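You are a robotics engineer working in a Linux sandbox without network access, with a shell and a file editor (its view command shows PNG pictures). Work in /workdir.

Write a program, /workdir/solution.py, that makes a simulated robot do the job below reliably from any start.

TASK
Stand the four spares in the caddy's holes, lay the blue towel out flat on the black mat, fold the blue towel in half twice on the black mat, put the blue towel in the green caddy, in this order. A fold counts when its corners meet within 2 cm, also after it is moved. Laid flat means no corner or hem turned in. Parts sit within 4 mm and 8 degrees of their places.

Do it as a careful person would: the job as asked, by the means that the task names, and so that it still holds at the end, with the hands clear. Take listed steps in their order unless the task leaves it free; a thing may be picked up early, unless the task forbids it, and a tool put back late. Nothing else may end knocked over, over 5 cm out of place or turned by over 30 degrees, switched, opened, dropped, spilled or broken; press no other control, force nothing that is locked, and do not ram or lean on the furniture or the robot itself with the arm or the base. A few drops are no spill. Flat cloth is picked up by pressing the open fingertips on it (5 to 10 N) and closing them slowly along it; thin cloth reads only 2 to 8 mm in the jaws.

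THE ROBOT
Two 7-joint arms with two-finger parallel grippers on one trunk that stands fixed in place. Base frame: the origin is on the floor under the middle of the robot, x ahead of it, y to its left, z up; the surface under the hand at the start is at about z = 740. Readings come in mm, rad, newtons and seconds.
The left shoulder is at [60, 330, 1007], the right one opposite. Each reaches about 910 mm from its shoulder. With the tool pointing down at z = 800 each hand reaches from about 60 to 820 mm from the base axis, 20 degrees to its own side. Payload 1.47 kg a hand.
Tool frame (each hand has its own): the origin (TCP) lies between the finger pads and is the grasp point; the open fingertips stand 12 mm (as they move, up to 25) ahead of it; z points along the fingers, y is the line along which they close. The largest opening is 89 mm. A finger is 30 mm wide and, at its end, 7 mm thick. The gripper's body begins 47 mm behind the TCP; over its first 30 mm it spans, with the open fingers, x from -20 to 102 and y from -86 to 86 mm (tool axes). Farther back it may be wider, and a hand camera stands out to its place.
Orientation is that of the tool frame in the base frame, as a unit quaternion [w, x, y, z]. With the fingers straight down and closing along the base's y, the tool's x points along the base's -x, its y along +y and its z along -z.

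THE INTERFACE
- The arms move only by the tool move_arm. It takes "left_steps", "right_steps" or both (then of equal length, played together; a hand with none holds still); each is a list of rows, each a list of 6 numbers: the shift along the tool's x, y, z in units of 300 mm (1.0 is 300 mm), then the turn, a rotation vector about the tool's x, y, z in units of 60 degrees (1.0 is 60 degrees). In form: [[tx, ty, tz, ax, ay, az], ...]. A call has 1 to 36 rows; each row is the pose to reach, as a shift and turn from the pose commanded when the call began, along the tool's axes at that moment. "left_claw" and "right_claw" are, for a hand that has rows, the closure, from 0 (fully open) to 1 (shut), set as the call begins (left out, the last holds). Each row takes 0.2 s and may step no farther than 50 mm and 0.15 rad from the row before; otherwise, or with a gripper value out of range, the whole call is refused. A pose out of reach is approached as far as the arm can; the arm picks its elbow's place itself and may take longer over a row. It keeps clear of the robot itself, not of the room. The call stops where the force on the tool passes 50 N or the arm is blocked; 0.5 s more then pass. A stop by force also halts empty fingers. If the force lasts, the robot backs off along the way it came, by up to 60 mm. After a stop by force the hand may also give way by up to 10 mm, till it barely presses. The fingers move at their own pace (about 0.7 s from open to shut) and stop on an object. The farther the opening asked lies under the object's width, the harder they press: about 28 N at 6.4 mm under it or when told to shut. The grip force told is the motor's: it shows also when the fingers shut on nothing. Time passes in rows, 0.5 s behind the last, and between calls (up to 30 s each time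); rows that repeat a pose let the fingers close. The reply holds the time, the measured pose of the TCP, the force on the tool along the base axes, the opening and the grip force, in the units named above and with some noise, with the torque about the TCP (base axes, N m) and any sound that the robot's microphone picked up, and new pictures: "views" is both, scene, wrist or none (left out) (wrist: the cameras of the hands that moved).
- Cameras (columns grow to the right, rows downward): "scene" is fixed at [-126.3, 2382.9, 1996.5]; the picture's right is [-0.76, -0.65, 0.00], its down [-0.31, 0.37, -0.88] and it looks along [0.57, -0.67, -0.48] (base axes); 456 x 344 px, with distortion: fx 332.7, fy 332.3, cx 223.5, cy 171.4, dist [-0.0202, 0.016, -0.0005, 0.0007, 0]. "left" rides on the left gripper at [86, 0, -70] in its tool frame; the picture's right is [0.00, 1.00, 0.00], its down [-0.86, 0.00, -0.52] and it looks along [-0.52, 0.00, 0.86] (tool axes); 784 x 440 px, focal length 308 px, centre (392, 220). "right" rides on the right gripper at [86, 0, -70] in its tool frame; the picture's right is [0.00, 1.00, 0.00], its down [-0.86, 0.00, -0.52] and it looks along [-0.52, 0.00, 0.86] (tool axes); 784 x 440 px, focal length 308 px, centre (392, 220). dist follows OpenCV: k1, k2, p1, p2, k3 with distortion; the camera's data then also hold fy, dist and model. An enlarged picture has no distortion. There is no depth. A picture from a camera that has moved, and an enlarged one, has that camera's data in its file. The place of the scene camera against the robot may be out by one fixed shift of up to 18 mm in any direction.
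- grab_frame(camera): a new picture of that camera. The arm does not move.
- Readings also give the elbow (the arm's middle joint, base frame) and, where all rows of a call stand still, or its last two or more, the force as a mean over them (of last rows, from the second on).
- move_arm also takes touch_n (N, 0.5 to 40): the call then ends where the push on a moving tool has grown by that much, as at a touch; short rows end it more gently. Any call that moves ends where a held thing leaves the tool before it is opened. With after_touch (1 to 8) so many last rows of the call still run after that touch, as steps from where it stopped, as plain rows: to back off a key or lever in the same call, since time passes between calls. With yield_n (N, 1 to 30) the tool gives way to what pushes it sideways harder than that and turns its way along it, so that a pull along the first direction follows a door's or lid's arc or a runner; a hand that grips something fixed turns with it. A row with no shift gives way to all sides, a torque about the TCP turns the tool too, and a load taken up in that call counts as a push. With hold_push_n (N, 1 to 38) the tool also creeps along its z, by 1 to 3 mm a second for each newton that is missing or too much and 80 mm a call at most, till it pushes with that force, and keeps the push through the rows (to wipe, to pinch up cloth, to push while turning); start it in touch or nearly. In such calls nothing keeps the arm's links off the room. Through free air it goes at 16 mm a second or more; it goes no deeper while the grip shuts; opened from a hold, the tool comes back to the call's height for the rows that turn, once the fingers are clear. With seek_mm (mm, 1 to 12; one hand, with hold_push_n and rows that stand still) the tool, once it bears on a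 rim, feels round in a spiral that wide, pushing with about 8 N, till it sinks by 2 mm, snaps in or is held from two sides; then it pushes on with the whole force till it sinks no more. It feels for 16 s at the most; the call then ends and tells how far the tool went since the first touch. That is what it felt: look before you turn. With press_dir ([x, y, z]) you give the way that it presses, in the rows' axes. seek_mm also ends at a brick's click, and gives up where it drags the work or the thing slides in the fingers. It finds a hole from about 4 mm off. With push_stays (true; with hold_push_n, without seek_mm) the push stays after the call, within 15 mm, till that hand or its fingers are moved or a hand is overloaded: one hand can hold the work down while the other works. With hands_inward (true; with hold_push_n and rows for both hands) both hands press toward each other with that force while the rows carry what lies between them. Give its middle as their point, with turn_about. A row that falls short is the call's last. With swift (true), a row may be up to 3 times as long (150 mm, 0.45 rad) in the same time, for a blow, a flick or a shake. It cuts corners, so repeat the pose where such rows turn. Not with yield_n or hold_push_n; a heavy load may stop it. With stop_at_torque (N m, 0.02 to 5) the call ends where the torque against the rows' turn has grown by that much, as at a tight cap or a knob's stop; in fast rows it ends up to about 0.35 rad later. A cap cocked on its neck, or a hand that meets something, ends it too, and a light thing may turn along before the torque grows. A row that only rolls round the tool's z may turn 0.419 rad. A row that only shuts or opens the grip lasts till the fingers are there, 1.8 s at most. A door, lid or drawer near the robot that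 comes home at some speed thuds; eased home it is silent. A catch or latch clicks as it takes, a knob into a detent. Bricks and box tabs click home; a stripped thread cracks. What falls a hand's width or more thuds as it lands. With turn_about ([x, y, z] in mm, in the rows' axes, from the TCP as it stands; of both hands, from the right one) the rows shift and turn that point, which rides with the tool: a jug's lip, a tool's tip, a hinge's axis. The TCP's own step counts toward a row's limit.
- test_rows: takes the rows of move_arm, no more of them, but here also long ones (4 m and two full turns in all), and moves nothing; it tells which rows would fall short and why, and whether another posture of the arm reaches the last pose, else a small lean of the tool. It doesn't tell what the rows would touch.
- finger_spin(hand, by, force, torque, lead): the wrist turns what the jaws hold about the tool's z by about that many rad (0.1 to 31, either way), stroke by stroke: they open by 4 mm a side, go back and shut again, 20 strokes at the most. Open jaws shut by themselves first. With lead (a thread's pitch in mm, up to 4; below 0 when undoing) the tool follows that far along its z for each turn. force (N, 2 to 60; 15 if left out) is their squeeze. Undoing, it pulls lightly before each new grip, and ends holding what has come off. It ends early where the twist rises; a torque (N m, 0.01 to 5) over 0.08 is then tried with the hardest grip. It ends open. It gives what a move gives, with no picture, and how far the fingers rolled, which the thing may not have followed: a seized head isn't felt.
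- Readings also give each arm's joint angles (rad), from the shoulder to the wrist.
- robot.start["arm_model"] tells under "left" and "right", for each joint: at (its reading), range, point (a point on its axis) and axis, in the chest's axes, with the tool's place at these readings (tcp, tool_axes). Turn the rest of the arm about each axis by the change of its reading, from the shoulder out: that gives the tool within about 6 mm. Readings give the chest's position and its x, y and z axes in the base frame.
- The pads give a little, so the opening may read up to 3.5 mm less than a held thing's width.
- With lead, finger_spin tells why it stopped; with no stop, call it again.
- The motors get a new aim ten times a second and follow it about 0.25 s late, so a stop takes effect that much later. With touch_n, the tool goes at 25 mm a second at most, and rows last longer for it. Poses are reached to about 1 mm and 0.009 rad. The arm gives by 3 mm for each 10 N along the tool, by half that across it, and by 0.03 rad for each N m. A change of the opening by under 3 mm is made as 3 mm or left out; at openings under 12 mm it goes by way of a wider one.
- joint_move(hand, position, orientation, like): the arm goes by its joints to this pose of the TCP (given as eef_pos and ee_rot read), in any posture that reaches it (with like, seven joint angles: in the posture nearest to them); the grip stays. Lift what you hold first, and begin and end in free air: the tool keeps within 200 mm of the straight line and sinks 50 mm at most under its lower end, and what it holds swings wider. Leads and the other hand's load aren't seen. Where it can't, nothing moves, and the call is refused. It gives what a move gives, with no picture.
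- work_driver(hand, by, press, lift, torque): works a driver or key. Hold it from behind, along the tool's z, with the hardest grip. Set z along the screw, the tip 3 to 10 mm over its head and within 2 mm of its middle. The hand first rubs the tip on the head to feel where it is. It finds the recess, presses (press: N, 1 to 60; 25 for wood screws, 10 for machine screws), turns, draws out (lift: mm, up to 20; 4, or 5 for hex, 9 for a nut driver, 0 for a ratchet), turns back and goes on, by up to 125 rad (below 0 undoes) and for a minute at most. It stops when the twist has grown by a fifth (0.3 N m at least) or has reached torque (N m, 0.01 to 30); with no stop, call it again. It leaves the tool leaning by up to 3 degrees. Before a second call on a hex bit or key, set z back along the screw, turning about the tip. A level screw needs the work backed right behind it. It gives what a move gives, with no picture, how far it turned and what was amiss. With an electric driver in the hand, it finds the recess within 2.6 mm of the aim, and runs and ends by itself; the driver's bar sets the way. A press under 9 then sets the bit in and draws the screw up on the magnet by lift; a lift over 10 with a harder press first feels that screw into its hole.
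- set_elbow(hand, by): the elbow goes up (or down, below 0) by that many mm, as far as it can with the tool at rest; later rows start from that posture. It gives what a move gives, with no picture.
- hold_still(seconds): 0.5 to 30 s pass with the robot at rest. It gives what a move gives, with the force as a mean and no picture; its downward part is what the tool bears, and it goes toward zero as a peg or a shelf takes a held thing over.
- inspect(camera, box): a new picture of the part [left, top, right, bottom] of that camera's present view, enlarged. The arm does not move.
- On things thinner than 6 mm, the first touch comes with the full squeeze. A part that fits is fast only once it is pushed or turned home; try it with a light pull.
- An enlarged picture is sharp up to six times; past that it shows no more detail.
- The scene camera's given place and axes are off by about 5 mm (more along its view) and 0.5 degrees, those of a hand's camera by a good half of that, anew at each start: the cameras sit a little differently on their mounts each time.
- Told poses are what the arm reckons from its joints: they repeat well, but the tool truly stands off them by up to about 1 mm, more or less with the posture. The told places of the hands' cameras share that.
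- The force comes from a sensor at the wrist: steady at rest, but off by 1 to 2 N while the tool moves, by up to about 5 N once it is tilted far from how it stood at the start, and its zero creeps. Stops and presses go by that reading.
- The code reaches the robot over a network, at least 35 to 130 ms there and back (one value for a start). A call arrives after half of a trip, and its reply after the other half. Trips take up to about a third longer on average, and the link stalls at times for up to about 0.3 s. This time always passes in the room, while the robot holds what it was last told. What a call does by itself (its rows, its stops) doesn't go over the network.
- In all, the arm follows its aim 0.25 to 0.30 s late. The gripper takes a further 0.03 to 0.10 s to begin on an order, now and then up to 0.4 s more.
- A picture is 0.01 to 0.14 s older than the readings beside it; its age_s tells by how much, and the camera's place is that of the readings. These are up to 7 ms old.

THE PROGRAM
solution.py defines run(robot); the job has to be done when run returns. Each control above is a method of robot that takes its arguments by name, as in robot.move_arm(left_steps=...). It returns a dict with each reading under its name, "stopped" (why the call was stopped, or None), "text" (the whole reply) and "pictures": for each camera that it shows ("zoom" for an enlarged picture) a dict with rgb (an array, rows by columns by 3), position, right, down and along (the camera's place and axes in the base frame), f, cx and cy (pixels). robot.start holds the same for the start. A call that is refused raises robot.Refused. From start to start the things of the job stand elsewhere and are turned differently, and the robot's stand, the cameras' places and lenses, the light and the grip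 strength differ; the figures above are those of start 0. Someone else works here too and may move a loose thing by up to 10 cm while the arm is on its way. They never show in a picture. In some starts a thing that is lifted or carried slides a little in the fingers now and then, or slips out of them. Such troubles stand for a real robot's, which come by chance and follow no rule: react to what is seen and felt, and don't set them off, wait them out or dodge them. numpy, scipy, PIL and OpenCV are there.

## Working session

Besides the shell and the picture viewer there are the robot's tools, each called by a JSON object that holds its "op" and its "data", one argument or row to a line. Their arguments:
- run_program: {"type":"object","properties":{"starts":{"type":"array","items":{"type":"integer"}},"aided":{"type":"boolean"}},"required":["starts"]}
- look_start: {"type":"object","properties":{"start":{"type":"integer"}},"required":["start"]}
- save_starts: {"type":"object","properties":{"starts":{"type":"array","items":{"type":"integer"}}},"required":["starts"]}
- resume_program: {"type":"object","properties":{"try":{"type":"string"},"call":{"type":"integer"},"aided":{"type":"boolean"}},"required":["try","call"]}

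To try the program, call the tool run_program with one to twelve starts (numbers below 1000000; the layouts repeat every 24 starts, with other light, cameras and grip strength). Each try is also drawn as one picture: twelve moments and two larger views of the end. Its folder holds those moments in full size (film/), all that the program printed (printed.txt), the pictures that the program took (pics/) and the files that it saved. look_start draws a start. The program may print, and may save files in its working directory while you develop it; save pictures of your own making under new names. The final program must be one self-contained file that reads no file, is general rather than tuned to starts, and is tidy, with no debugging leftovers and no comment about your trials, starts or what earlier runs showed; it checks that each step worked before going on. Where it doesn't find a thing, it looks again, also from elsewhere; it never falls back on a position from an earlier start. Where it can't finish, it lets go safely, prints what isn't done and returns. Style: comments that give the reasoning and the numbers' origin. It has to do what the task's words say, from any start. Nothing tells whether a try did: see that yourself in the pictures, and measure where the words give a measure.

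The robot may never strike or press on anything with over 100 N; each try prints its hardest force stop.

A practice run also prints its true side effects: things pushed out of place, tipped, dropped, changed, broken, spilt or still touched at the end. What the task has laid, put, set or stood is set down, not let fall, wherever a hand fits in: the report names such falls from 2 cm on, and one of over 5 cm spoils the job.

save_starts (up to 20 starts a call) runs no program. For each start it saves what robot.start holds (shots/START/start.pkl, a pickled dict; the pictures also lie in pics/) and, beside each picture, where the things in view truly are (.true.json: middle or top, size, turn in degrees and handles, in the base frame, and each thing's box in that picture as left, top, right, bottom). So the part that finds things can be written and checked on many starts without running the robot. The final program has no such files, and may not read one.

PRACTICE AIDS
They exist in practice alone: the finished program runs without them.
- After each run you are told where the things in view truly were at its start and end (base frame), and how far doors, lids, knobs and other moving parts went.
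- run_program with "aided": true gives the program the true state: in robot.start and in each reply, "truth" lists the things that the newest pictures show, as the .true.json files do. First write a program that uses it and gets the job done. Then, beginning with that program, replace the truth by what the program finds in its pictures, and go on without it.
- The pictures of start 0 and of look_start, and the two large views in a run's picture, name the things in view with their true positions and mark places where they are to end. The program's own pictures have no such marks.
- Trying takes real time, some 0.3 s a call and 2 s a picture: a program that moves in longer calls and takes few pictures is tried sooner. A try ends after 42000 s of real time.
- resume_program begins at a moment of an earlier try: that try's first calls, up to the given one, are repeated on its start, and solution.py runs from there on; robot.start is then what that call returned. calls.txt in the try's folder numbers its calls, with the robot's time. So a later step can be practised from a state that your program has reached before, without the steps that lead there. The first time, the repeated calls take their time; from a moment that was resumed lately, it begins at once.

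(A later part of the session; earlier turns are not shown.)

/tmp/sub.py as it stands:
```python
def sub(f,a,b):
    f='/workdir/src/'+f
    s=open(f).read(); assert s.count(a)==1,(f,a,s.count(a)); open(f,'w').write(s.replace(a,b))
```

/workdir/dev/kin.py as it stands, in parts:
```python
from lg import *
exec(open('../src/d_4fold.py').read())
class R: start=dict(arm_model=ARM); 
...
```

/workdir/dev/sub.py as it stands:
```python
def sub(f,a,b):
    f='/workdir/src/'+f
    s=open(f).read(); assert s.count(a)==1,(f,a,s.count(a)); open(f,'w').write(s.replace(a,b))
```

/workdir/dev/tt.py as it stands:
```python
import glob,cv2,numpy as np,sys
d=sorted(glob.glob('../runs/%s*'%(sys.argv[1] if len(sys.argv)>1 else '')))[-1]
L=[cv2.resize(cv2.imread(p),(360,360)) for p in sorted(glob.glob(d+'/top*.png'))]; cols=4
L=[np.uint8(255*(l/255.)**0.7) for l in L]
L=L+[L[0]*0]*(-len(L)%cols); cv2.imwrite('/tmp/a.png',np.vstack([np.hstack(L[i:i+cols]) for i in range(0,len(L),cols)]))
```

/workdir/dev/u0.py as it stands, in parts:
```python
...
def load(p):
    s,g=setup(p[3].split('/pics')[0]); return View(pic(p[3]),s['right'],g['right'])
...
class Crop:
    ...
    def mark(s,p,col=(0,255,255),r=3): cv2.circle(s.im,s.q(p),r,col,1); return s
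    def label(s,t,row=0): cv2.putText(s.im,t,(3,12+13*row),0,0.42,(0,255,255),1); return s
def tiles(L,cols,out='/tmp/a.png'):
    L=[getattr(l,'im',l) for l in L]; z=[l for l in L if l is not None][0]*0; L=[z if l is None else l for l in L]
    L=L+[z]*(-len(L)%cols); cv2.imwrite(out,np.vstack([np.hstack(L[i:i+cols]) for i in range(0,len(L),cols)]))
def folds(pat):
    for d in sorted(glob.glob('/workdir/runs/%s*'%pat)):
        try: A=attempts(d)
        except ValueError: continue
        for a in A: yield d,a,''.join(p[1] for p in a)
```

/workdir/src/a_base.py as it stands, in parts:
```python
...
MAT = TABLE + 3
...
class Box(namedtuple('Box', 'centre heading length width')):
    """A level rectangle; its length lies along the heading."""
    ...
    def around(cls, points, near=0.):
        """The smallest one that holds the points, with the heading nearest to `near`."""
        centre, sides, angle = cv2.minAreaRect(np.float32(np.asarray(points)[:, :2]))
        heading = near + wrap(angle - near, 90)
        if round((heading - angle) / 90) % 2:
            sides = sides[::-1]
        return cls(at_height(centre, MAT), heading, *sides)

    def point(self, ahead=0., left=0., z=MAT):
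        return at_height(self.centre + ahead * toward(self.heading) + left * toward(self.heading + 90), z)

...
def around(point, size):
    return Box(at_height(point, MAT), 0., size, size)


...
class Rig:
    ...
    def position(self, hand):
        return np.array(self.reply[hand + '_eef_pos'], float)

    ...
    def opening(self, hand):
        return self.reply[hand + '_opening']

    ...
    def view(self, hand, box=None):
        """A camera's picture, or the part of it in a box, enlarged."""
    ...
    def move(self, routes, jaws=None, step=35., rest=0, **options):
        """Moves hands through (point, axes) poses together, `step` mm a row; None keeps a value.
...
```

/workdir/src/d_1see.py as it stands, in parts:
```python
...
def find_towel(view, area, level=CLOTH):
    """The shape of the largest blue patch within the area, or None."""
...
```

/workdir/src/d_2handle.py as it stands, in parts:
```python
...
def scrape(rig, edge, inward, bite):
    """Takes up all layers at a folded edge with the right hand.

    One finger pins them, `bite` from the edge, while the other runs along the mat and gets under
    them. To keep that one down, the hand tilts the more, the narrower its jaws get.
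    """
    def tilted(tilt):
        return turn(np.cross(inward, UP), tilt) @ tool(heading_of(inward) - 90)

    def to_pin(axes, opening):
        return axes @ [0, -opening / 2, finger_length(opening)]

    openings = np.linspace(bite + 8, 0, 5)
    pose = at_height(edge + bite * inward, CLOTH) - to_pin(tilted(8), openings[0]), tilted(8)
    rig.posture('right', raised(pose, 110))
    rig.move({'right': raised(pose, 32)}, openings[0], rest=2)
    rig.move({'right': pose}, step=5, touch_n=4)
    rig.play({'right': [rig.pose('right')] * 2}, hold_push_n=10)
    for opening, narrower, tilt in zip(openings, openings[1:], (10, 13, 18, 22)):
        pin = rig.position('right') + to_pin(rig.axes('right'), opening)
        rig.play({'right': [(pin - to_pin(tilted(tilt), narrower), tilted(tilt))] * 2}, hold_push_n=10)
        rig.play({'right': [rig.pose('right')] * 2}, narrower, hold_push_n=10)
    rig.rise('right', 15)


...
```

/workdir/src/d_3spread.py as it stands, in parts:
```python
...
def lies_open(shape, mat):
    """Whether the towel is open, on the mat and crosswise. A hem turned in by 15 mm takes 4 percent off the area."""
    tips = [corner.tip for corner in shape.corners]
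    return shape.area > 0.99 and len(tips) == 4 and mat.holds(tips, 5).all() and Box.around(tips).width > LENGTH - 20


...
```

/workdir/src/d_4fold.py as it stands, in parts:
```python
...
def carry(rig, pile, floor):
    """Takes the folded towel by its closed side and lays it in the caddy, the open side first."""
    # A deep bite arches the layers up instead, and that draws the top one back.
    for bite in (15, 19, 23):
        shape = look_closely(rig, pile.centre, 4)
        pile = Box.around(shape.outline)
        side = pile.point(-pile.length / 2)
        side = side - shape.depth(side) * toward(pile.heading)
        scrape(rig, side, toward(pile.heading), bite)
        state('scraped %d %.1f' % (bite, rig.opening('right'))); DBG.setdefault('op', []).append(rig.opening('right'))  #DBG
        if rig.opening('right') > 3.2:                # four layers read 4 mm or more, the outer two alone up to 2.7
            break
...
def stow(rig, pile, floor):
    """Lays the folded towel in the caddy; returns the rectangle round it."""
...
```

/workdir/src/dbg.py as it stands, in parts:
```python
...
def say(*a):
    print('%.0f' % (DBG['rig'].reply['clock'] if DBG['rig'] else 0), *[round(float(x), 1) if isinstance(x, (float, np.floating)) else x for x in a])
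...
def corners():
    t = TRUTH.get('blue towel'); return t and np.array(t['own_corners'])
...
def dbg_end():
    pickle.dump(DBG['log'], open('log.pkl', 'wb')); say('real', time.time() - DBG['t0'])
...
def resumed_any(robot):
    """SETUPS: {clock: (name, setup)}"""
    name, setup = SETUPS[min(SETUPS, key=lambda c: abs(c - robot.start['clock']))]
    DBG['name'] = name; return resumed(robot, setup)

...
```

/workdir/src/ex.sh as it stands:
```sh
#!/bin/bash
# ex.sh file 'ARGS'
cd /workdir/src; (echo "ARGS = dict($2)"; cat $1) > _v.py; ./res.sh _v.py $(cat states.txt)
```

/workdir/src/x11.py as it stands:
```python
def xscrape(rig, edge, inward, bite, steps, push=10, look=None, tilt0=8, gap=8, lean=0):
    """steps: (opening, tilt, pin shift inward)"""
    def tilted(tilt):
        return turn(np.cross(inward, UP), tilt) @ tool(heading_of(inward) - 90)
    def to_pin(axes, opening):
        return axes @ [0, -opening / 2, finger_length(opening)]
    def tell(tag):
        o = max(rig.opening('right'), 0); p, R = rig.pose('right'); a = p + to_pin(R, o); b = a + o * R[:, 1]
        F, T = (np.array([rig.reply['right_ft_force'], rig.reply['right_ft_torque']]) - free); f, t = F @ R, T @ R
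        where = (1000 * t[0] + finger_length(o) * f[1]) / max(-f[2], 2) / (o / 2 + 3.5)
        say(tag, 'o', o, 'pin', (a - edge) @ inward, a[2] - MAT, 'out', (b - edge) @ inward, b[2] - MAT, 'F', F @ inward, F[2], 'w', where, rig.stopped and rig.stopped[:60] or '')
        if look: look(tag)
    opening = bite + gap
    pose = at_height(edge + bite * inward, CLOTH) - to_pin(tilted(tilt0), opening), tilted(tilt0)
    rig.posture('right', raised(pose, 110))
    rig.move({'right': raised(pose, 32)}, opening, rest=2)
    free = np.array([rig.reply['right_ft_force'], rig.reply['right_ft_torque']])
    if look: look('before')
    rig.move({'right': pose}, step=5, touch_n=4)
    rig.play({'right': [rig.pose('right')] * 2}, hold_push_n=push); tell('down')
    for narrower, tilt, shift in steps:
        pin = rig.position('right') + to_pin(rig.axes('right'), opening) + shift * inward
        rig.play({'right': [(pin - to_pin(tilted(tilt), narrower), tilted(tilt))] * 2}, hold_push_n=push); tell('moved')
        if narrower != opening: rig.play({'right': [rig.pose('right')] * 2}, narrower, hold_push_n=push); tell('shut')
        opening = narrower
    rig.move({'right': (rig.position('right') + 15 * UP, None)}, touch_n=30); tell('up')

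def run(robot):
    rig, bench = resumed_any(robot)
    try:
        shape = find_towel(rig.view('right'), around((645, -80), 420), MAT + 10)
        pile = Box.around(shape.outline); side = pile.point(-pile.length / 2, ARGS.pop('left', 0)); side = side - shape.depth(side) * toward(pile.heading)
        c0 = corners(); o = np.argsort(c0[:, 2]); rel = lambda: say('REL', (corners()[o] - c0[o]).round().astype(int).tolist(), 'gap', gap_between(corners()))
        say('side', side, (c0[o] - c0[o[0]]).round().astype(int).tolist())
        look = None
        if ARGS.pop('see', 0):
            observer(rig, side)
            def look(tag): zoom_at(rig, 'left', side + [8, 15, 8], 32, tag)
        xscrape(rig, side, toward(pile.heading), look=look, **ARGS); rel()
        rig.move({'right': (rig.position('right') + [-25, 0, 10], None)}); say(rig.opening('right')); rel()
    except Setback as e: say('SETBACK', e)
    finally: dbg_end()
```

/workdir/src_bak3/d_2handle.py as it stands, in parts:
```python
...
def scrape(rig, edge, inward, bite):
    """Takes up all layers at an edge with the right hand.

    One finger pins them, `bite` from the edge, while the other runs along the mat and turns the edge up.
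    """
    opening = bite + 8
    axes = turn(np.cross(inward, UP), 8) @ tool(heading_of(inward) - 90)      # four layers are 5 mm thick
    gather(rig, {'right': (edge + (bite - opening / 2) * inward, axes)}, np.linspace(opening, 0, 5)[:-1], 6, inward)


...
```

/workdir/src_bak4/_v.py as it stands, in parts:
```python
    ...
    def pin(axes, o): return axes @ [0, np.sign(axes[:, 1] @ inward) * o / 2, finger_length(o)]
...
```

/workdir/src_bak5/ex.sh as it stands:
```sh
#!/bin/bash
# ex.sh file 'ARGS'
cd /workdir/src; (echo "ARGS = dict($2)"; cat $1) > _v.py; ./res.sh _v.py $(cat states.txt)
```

View /tmp/a.png

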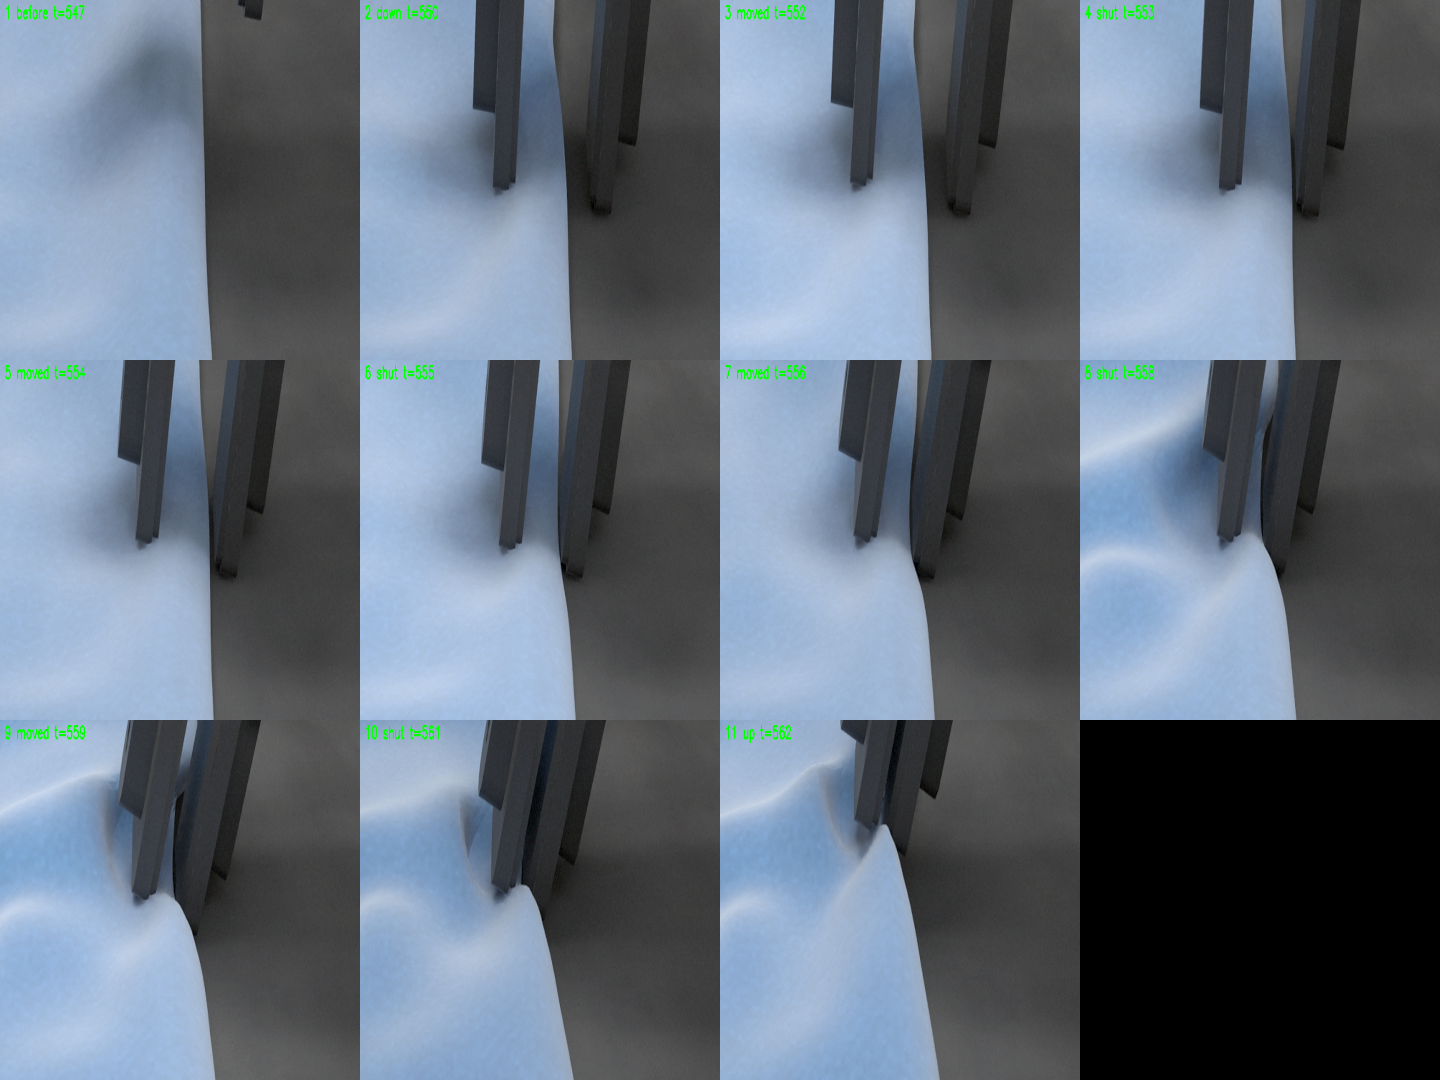

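```bash
cd /workdir/src && sed -i "s/; tell('moved')//" x11.py && ./ex.sh x11.py "see=1,bite=15,tilt0=3,steps=[(17.25,4,0),(11.5,6,0),(5.75,9,0),(0,12,0)]"
```

```text
(no output)
```

{"op": "resume_program", "data": {
  "try": "124_start1010",
  "call": 317,
  "aided": true
}}

```text
start 1010: the program ran to its end; ended at 562 s after 24 calls; force stops 0; side effects: shop towel is still touched; picture: runs/126_start1010/film.png
truly, at the start (base frame, mm): grease pot middle [667.0, 8.0, 770.0], turned -114.0 degrees; oil phial middle [695.0, -90.0, 785.0], turned -99.0 degrees; plug carton middle [683.0, -198.0, 780.0], turned -113.0 degrees; tube spanner middle [627.0, -121.0, 778.0], turned -95.0 degrees; blue towel middle [727.0, 218.0, 759.0], its own corners [[699.0, 221.0, 741.0], [672.0, 152.0, 765.0], [665.0, 182.0, 772.0], [830.0, 277.0, 741.0]], 23% lying open; black mat top [690.0, -85.0, 743.0], turned -90.0 degrees; green caddy top [648.0, -405.0, 744.0], turned -90.0 degrees
truly, at the end (base frame, mm): grease pot middle [795.0, -340.0, 771.0], turned -123.0 degrees; oil phial middle [796.0, -391.0, 786.0], turned -109.0 degrees; blue towel middle [615.0, -82.0, 752.0], its own corners [[674.0, 1.0, 746.0], [678.0, -2.0, 749.0], [675.0, -2.0, 753.0], [674.0, 3.0, 744.0]], 23% lying open; black mat top [690.0, -85.0, 743.0], turned -90.0 degrees; green caddy top [648.0, -405.0, 744.0], turned -90.0 degrees; green caddy middle [675.0, -405.0, 757.0], turned -90.0 degrees
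539 side [574.8 -85.  743. ] [[0, 0, 0], [-1, -1, 3], [4, -5, 6], [0, -5, 10]]
550 down o 23.0 pin 17.3 3.5 out -5.6 2.0 F 0.2 6.4 w 0.8 
553 shut o 17.6 pin 19.1 2.9 out 1.6 1.6 F 0.2 9.5 w 0.4 
555 shut o 8.3 pin 17.4 2.9 out 9.2 1.9 F 1.8 8.9 w 0.5 
557 shut o 5.0 pin 17.1 2.6 out 12.1 1.8 F -0.4 8.7 w 1.5 
559 shut o 4.3 pin 17.9 2.6 out 13.7 1.7 F -3.9 9.9 w 0.9 
561 up o 4.0 pin 16.4 11.5 out 12.4 10.8 F 0.1 -0.2 w 1.7 
561 REL [[-1, 0, 0], [-1, -1, -1], [-1, 0, -1], [0, 0, -1]] gap 10.3
562 4.0
562 REL [[-27, -4, 0], [-27, -5, -1], [-27, -4, -1], [-26, -4, -1]] gap 10.3
562 real 111.6
```

```bash
cd /workdir/dev; sed -i 's/cols=4/cols=int(sys.argv[2]) if len(sys.argv)>2 else 4/;s/(360,360)/(300,300)/' tt.py; python tt.py
```

```text
(no output)
```

View /tmp/a.png

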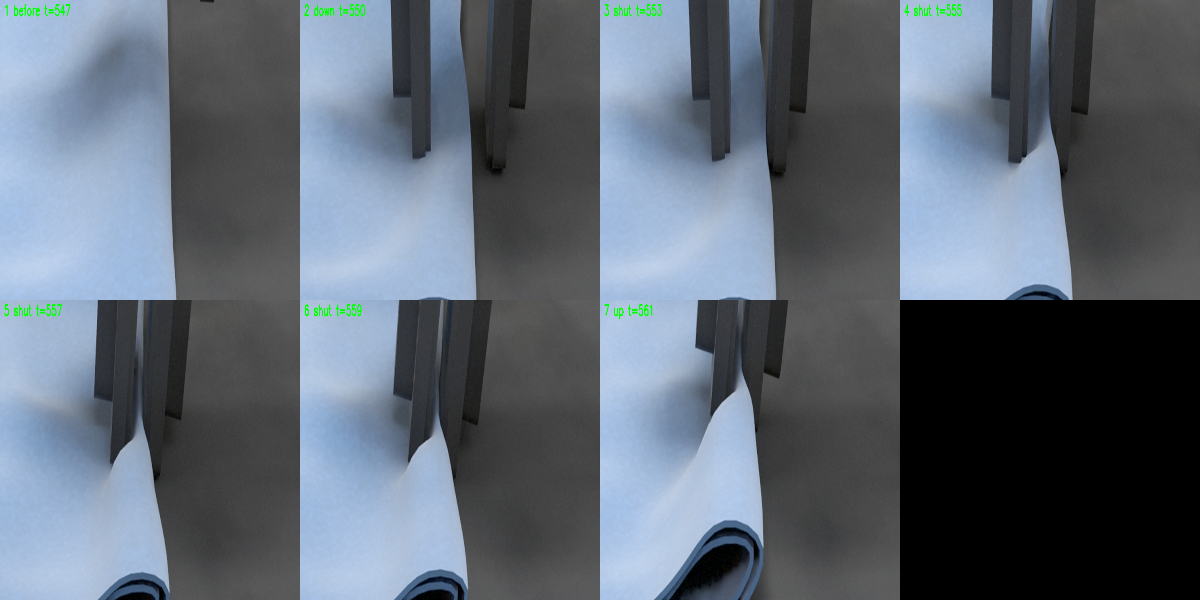

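```bash
cd /workdir/src && ./ex.sh x11.py "left=-9,bite=15,tilt0=1,steps=[(17.25,1,0),(11.5,2,0),(5.75,3,0),(0,4,0)]"
```

```text
(no output)
```

{"op": "resume_program", "data": {
  "try": "124_start1010",
  "call": 317,
  "aided": true
}}

```text
start 1010: the program ran to its end; ended at 557 s after 15 calls; force stops 0; side effects: shop towel is still touched; picture: runs/127_start1010/film.png
truly, at the start (base frame, mm): grease pot middle [667.0, 8.0, 770.0], turned -114.0 degrees; oil phial middle [695.0, -90.0, 785.0], turned -99.0 degrees; plug carton middle [683.0, -198.0, 780.0], turned -113.0 degrees; tube spanner middle [627.0, -121.0, 778.0], turned -95.0 degrees; blue towel middle [727.0, 218.0, 759.0], its own corners [[699.0, 221.0, 741.0], [672.0, 152.0, 765.0], [665.0, 182.0, 772.0], [830.0, 277.0, 741.0]], 23% lying open; black mat top [690.0, -85.0, 743.0], turned -90.0 degrees; green caddy top [648.0, -405.0, 744.0], turned -90.0 degrees
truly, at the end (base frame, mm): grease pot middle [795.0, -340.0, 771.0], turned -123.0 degrees; oil phial middle [796.0, -391.0, 786.0], turned -109.0 degrees; blue towel middle [614.0, -81.0, 753.0], its own corners [[675.0, 0.0, 747.0], [679.0, -3.0, 751.0], [662.0, 6.0, 750.0], [675.0, 2.0, 744.0]], 23% lying open; black mat top [690.0, -85.0, 743.0], turned -90.0 degrees; green caddy top [648.0, -405.0, 744.0], turned -90.0 degrees; green caddy middle [675.0, -405.0, 757.0], turned -90.0 degrees
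539 side [574.9 -94.  743. ] [[0, 0, 0], [-1, -1, 3], [4, -5, 6], [0, -5, 10]]
546 down o 23.0 pin 17.5 3.5 out -5.5 2.9 F 0.8 7.2 w 0.4 
548 shut o 17.6 pin 18.7 3.1 out 1.1 2.6 F 1.2 9.8 w 0.6 
550 shut o 8.6 pin 16.9 3.5 out 8.3 3.2 F -0.0 10.3 w 0.7 
552 shut o 4.7 pin 16.7 3.1 out 12.0 2.8 F -2.0 11.2 w 0.4 
554 shut o 4.0 pin 17.1 3.1 out 13.1 2.8 F -2.9 9.2 w 0.9 
556 up o 4.0 pin 16.0 11.9 out 12.0 11.6 F 0.3 0.2 w -0.7 
556 REL [[-2, 0, 0], [-1, -1, 0], [-1, 0, 0], [-15, 8, -4]] gap 19.7
557 4.0
557 REL [[-26, -5, 0], [-25, -6, 0], [-26, -5, 1], [-39, 4, -4]] gap 19.3
557 real 103.1
```

```bash
cd /workdir/src && ./ex.sh x11.py "left=26,bite=15,tilt0=5,steps=[(17.25,6.5,0),(11.5,9,0),(5.75,13,0),(0,17,0)]"
```

```text
(no output)
```

{"op": "resume_program", "data": {
  "try": "124_start1010",
  "call": 317,
  "aided": true
}}

```text
start 1010: the program ran to its end; ended at 558 s after 15 calls; force stops 0; side effects: shop towel is still touched; picture: runs/128_start1010/film.png
truly, at the start (base frame, mm): grease pot middle [667.0, 8.0, 770.0], turned -114.0 degrees; oil phial middle [695.0, -90.0, 785.0], turned -99.0 degrees; plug carton middle [683.0, -198.0, 780.0], turned -113.0 degrees; tube spanner middle [627.0, -121.0, 778.0], turned -95.0 degrees; blue towel middle [727.0, 218.0, 759.0], its own corners [[699.0, 221.0, 741.0], [672.0, 152.0, 765.0], [665.0, 182.0, 772.0], [830.0, 277.0, 741.0]], 23% lying open; black mat top [690.0, -85.0, 743.0], turned -90.0 degrees; green caddy top [648.0, -405.0, 744.0], turned -90.0 degrees
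truly, at the end (base frame, mm): grease pot middle [795.0, -340.0, 771.0], turned -123.0 degrees; oil phial middle [796.0, -391.0, 786.0], turned -109.0 degrees; blue towel middle [616.0, -76.0, 753.0], its own corners [[672.0, 9.0, 747.0], [676.0, 6.0, 751.0], [656.0, 18.0, 749.0], [671.0, 11.0, 744.0]], 24% lying open; black mat top [690.0, -85.0, 743.0], turned -90.0 degrees; green caddy top [648.0, -405.0, 744.0], turned -90.0 degrees; green caddy middle [675.0, -405.0, 757.0], turned -90.0 degrees
539 side [574.7 -58.9 743. ] [[0, 0, 0], [-1, -1, 3], [4, -5, 6], [0, -5, 10]]
546 down o 23.0 pin 18.2 3.4 out -4.7 1.1 F -0.0 7.0 w 0.9 
548 shut o 15.5 pin 17.5 3.4 out 2.1 1.7 F -1.8 9.4 w 0.5 
551 shut o 11.9 pin 16.5 3.4 out 4.8 1.6 F 0.8 1.7 w 0.8 stopped in row 2 (right hand): the held thing left the tool;
554 shut o 7.2 pin 17.2 3.1 out 10.1 1.5 F -2.8 6.5 w 0.2 
556 shut o 4.3 pin 18.0 2.8 out 13.9 1.6 F -5.7 9.0 w -0.5 
558 up o 4.0 pin 19.5 13.9 out 15.6 12.7 F 0.0 0.1 w -0.1 
558 REL [[0, 0, 0], [1, 0, 0], [0, 1, 1], [-16, 13, -5]] gap 23.4
558 4.0
558 REL [[-30, 4, 0], [-28, 3, 0], [-29, 4, 1], [-45, 16, -5]] gap 23.4
558 real 95.0
```

```bash
cd /workdir/dev && cat > u5.py <<'E'
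from u0 import *
L=[]; mat=Box(np.array([690,-85,MAT]),0,370,390); AREA=mat._replace(centre=mat.point(0, 90), length=mat.length + 160, width=mat.width + 270)
for spec in sys.argv[1].split(','):
    r,k,lo,hi=spec.split(':'); d,a,s=list(folds(r))[int(k)]
    for i in range(int(lo),min(int(hi),s.count('T'))):
        v=load(a[i]); sh=find_towel(v,AREA); c=Crop(v,(660,-60),250,190,gain=1.6)
        for q in sh.corners: c.mark(q.tip,(0,255,0) if q.sharp else (0,255,255) if q.square else (0,0,255),2)
        L.append(c.label('%s.%d %d%% +%dc%s'%(d[-2:],i,sh.area*100,a[i][0]-a[i-1][0] if i else 0,' O' if lies_open(sh,mat) else '')))
tiles(L,10)
E
python u5.py 124_start1004:3:0:90
```

```text
(no output)
```

View /tmp/a.png

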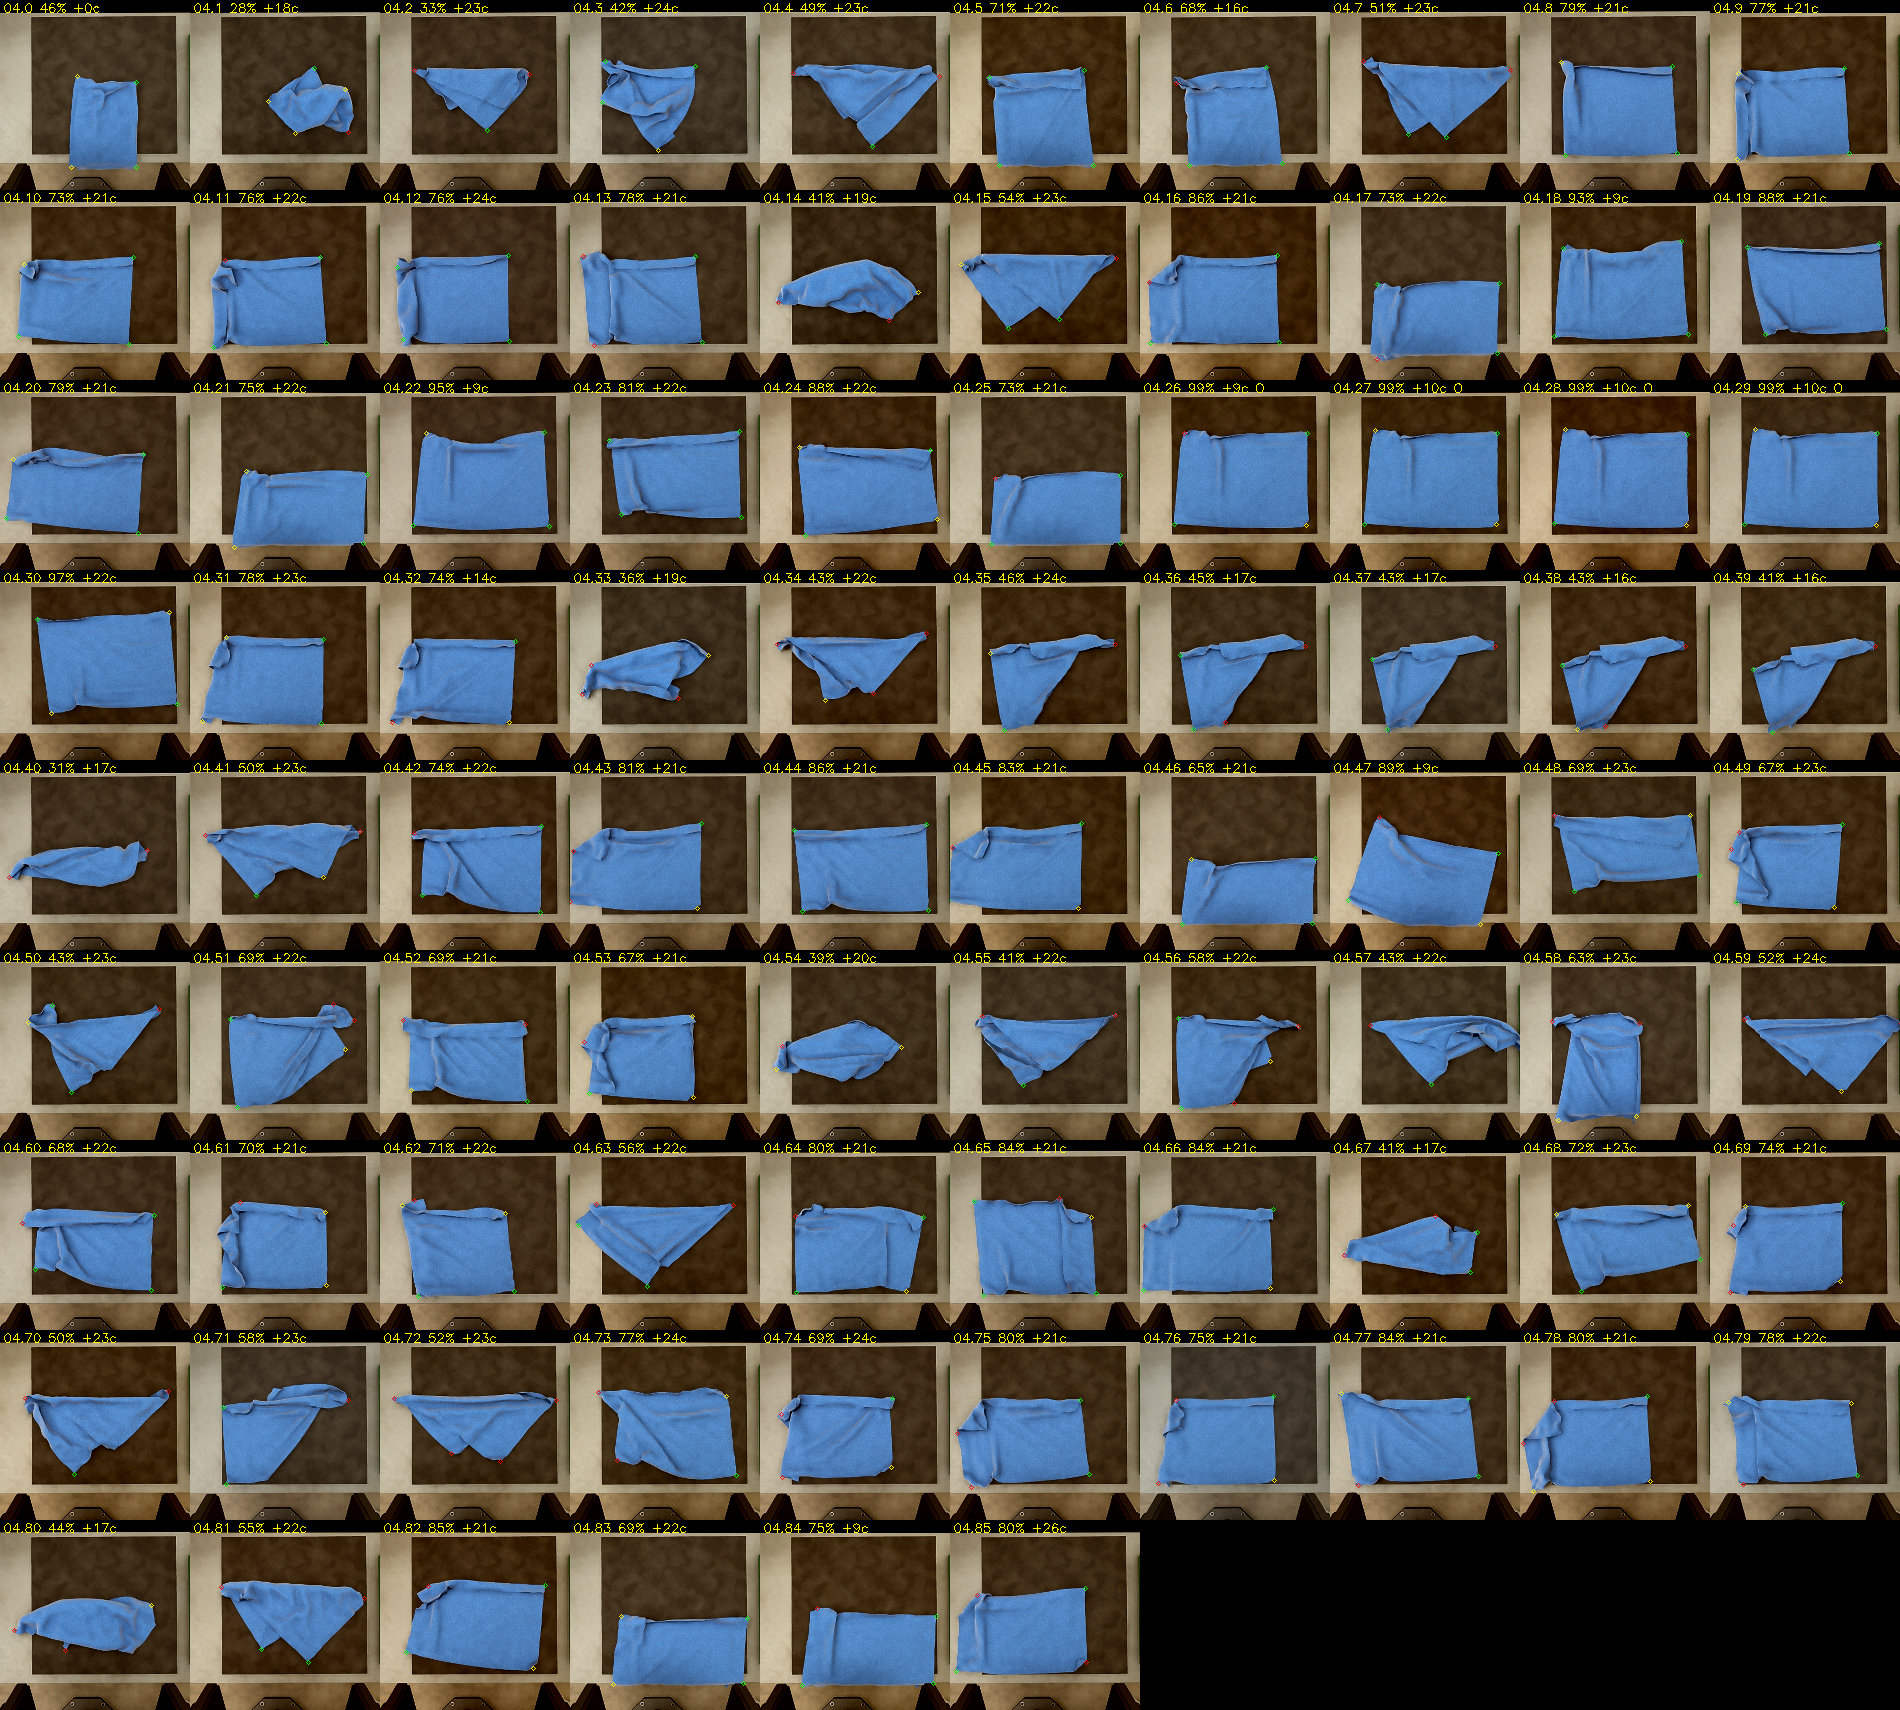

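```bash
cd /workdir/src && python - <<'E'
exec(open('/workdir/dev/sub.py').read())
sub('x11.py',"rig.stopped and rig.stopped[:60] or '')","rig.stopped and rig.stopped[30:60] or '', DBG['rel']())")
sub('x11.py',"        look = None\n","        look = None; DBG['rel'] = lambda: (corners()[o] - c0[o])[[0, 3], :2].round().astype(int).tolist()\n")
sub('x11.py',"        rig.move({'right': (rig.position('right') + [-25, 0, 10], None)}); say(rig.opening('right')); rel()\n","")
E
./ex.sh x11.py "left=-9,bite=11.5,gap=10,tilt0=3,steps=[(16,4,0),(11,6,0),(5.5,9,0),(0,12,0)]"
```

```text
(no output)
```

{"op": "resume_program", "data": {
  "try": "124_start1010",
  "call": 317,
  "aided": true
}}

```text
start 1010: the program ran to its end; ended at 556 s after 14 calls; force stops 0; side effects: shop towel is still touched; picture: runs/129_start1010/film.png
truly, at the start (base frame, mm): grease pot middle [667.0, 8.0, 770.0], turned -114.0 degrees; oil phial middle [695.0, -90.0, 785.0], turned -99.0 degrees; plug carton middle [683.0, -198.0, 780.0], turned -113.0 degrees; tube spanner middle [627.0, -121.0, 778.0], turned -95.0 degrees; blue towel middle [727.0, 218.0, 759.0], its own corners [[699.0, 221.0, 741.0], [672.0, 152.0, 765.0], [665.0, 182.0, 772.0], [830.0, 277.0, 741.0]], 23% lying open; black mat top [690.0, -85.0, 743.0], turned -90.0 degrees; green caddy top [648.0, -405.0, 744.0], turned -90.0 degrees
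truly, at the end (base frame, mm): grease pot middle [795.0, -340.0, 771.0], turned -123.0 degrees; oil phial middle [796.0, -391.0, 786.0], turned -109.0 degrees; blue towel middle [640.0, -80.0, 749.0], its own corners [[698.0, 5.0, 746.0], [703.0, 2.0, 749.0], [699.0, 2.0, 753.0], [698.0, 7.0, 744.0]], 24% lying open; black mat top [690.0, -85.0, 743.0], turned -90.0 degrees; green caddy top [648.0, -405.0, 744.0], turned -90.0 degrees; green caddy middle [675.0, -405.0, 757.0], turned -90.0 degrees
539 side [574.9 -94.  743. ] [[0, 0, 0], [-1, -1, 3], [4, -5, 6], [0, -5, 10]]
546 down o 22.0 pin 14.4 3.6 out -7.6 2.4 F 0.2 7.2 w 0.7  [[0, 0], [0, 1]]
548 shut o 15.5 pin 15.6 2.9 out 0.1 1.7 F 0.5 9.7 w 0.7  [[0, 0], [0, 1]]
550 shut o 11.2 pin 15.8 2.8 out 4.7 1.6 F 0.4 10.4 w 0.6  [[0, 0], [0, 1]]
552 shut o 5.8 pin 15.9 2.6 out 10.1 1.7 F 0.6 9.6 w 0.3  [[0, 0], [0, 1]]
554 shut o 4.3 pin 15.5 2.4 out 11.3 1.5 F -1.3 9.6 w 0.8  [[0, 0], [1, 1]]
556 up o 4.0 pin 13.8 11.2 out 9.8 10.5 F 0.2 0.0 w 2.3  [[-3, 0], [-2, 0]]
556 REL [[-3, 0, 0], [-2, -1, -1], [-2, 0, -1], [-2, 0, -1]] gap 10.3
556 real 94.0
```

```bash
cd /workdir/src && ./ex.sh x11.py "see=1,left=26,bite=15,tilt0=3,steps=[(17.25,4,0),(11.5,6,0),(5.75,9,0),(0,12,0)]"
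```

```text
(no output)
```

{"op": "resume_program", "data": {
  "try": "124_start1010",
  "call": 317,
  "aided": true
}}

```text
start 1010: the program ran to its end; ended at 562 s after 23 calls; force stops 0; side effects: shop towel is still touched; picture: runs/130_start1010/film.png
truly, at the start (base frame, mm): grease pot middle [667.0, 8.0, 770.0], turned -114.0 degrees; oil phial middle [695.0, -90.0, 785.0], turned -99.0 degrees; plug carton middle [683.0, -198.0, 780.0], turned -113.0 degrees; tube spanner middle [627.0, -121.0, 778.0], turned -95.0 degrees; blue towel middle [727.0, 218.0, 759.0], its own corners [[699.0, 221.0, 741.0], [672.0, 152.0, 765.0], [665.0, 182.0, 772.0], [830.0, 277.0, 741.0]], 23% lying open; black mat top [690.0, -85.0, 743.0], turned -90.0 degrees; green caddy top [648.0, -405.0, 744.0], turned -90.0 degrees
truly, at the end (base frame, mm): grease pot middle [795.0, -340.0, 771.0], turned -123.0 degrees; oil phial middle [796.0, -391.0, 786.0], turned -109.0 degrees; blue towel middle [645.0, -79.0, 749.0], its own corners [[701.0, 6.0, 746.0], [706.0, 2.0, 749.0], [703.0, 3.0, 753.0], [701.0, 7.0, 744.0]], 24% lying open; black mat top [690.0, -85.0, 743.0], turned -90.0 degrees; green caddy top [648.0, -405.0, 744.0], turned -90.0 degrees; green caddy middle [675.0, -405.0, 757.0], turned -90.0 degrees
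539 side [574.7 -58.9 743. ] [[0, 0, 0], [-1, -1, 3], [4, -5, 6], [0, -5, 10]]
551 down o 23.0 pin 17.9 3.3 out -5.1 1.8 F 0.4 7.1 w 0.8  [[0, 0], [-1, 1]]
554 shut o 17.6 pin 19.8 2.9 out 2.3 1.7 F -0.2 10.7 w 0.9  [[0, 0], [-1, 1]]
556 shut o 11.5 pin 17.7 3.3 out 6.2 2.2 F -1.1 2.2 w 1.5  the held thing left the tool; [[0, 0], [0, 1]]
558 shut o 5.0 pin 19.1 2.4 out 14.2 1.6 F -3.1 8.8 w 2.4  [[0, 0], [2, 1]]
561 shut o 4.3 pin 19.5 2.4 out 15.3 1.5 F -5.6 8.6 w 1.5  [[0, 0], [3, 1]]
562 up o 4.0 pin 21.1 12.5 out 17.1 11.7 F -0.2 -0.1 w 4.1  [[0, 0], [2, 1]]
562 REL [[0, 0, 0], [1, 0, -1], [1, 0, -1], [2, 1, -1]] gap 10.0
562 real 103.1
```

```bash
cd /workdir/dev; python tt.py
```

```text
(no output)
```

View /tmp/a.png

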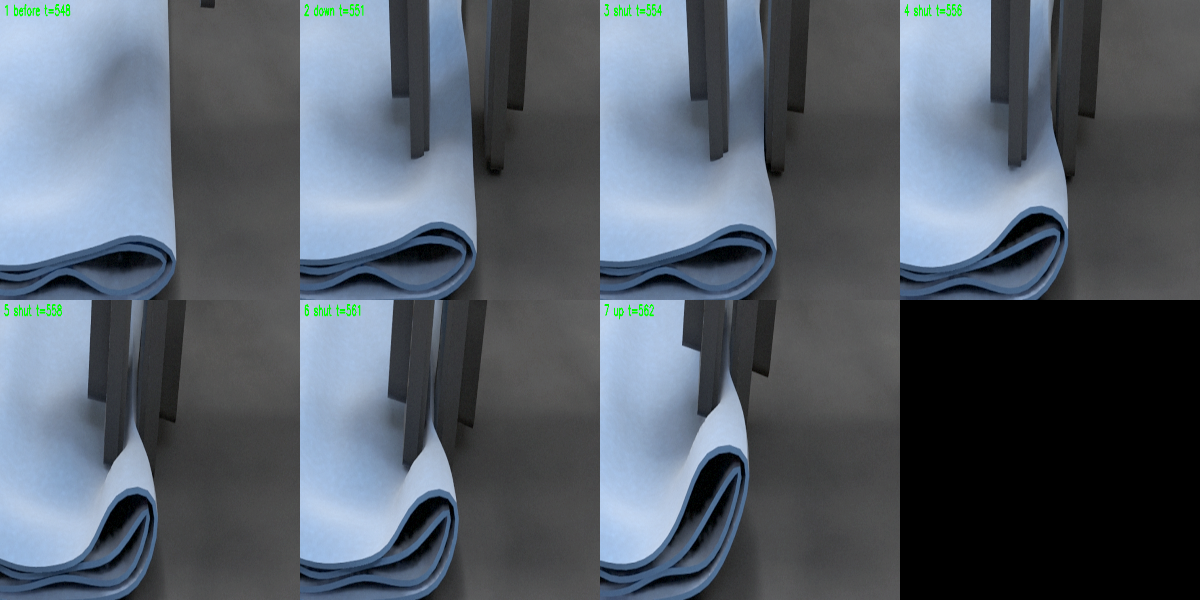

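```bash
cd /workdir && cp -r src src_bak6 && cd src && python - <<'E'
exec(open('/workdir/dev/sub.py').read())
sub('d_2handle.py','''    One finger pins them, `bite` from the edge, while the other runs along the mat and gets under
    them. To keep that one down, the hand tilts the more, the narrower its jaws get.
''','''    One finger pins them, `bite` from the edge, while the other runs along the mat and turns the edge
    up. The tilts keep that one 1.2 mm lower: if it bore on the mat, the lower layers would slip from under the pin.
''')
sub('d_2handle.py','np.linspace(bite + 8, 0, 5)','np.linspace(bite + 10, 0, 5)')
sub('d_2handle.py','to_pin(tilted(8), openings[0]), tilted(8)','to_pin(tilted(3), openings[0]), tilted(3)')
sub('d_2handle.py','(10, 13, 18, 22)','(4, 6, 9, 12)')
sub('d_4fold.py','(15, 19, 23)','(12, 15, 18)')
E
cat > x12.py <<'E'
def run(robot):
    rig, bench = resumed_any(robot)
    try:
        shape = find_towel(rig.view('right'), around((645, -80), 420), MAT + 10)
        o = np.argsort(corners()[:, 2]); DBG['order'] = o[[2, 3, 1, 0]]
        pile = stow(rig, Box.around(shape.outline), Box(np.array([648., -405, MAT]), 0, 236, 178))
    except Setback as e: say('SETBACK', e)
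    finally: dbg_end()
E
./ex.sh x12.py ""
```

```text
(no output)
```

{"op": "resume_program", "data": {
  "try": "124_start1010",
  "call": 317,
  "aided": true
}}

```text
start 1010: the program ran to its end; ended at 578 s after 26 calls; force stops 0; side effects: none; picture: runs/131_start1010/film.png
truly, at the start (base frame, mm): grease pot middle [667.0, 8.0, 770.0], turned -114.0 degrees; oil phial middle [695.0, -90.0, 785.0], turned -99.0 degrees; plug carton middle [683.0, -198.0, 780.0], turned -113.0 degrees; tube spanner middle [627.0, -121.0, 778.0], turned -95.0 degrees; blue towel middle [727.0, 218.0, 759.0], its own corners [[699.0, 221.0, 741.0], [672.0, 152.0, 765.0], [665.0, 182.0, 772.0], [830.0, 277.0, 741.0]], 23% lying open; black mat top [690.0, -85.0, 743.0], turned -90.0 degrees; green caddy top [648.0, -405.0, 744.0], turned -90.0 degrees
truly, at the end (base frame, mm): grease pot middle [795.0, -340.0, 771.0], turned -123.0 degrees; oil phial middle [796.0, -391.0, 786.0], turned -109.0 degrees; plug carton middle [795.0, -433.0, 781.0], turned -90.0 degrees; tube spanner middle [795.0, -475.0, 779.0], turned -126.0 degrees; blue towel middle [653.0, -410.0, 749.0], its own corners [[574.0, -346.0, 747.0], [576.0, -341.0, 749.0], [575.0, -343.0, 753.0], [573.0, -345.0, 745.0]], 25% lying open; black mat top [690.0, -85.0, 743.0], turned -90.0 degrees; green caddy top [648.0, -405.0, 744.0], turned -90.0 degrees; green caddy middle [675.0, -405.0, 757.0], turned -90.0 degrees
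578 real 203.4
```

```bash
cd /workdir/dev; grep -h " ST " ../runs/131*/notes.txt; python u5.py 124_start1002:3:0:68,124_start1005:0:0:37
```

```text
559 #18 ST scraped 12 4.0 N [3, 0, -4] F [0, -1, 3] [[705, 2, 749], [702, 2, 753], [700, 6, 747], [700, 7, 744]]
563 #19 ST turned N [2, 2, -5] F [1, 0, 2] [[541, -1, 748], [539, -3, 753], [536, -4, 746], [535, -4, 744]]
569 #20 ST on rim N [1, 2, -4] F [1, 0, 2] [[564, -221, 747], [563, -223, 751], [561, -227, 746], [560, -227, 744]]
573 #21 ST laid N [1, 1, -4] F [1, 0, 2] [[576, -341, 749], [575, -342, 753], [574, -346, 747], [573, -346, 745]]
```

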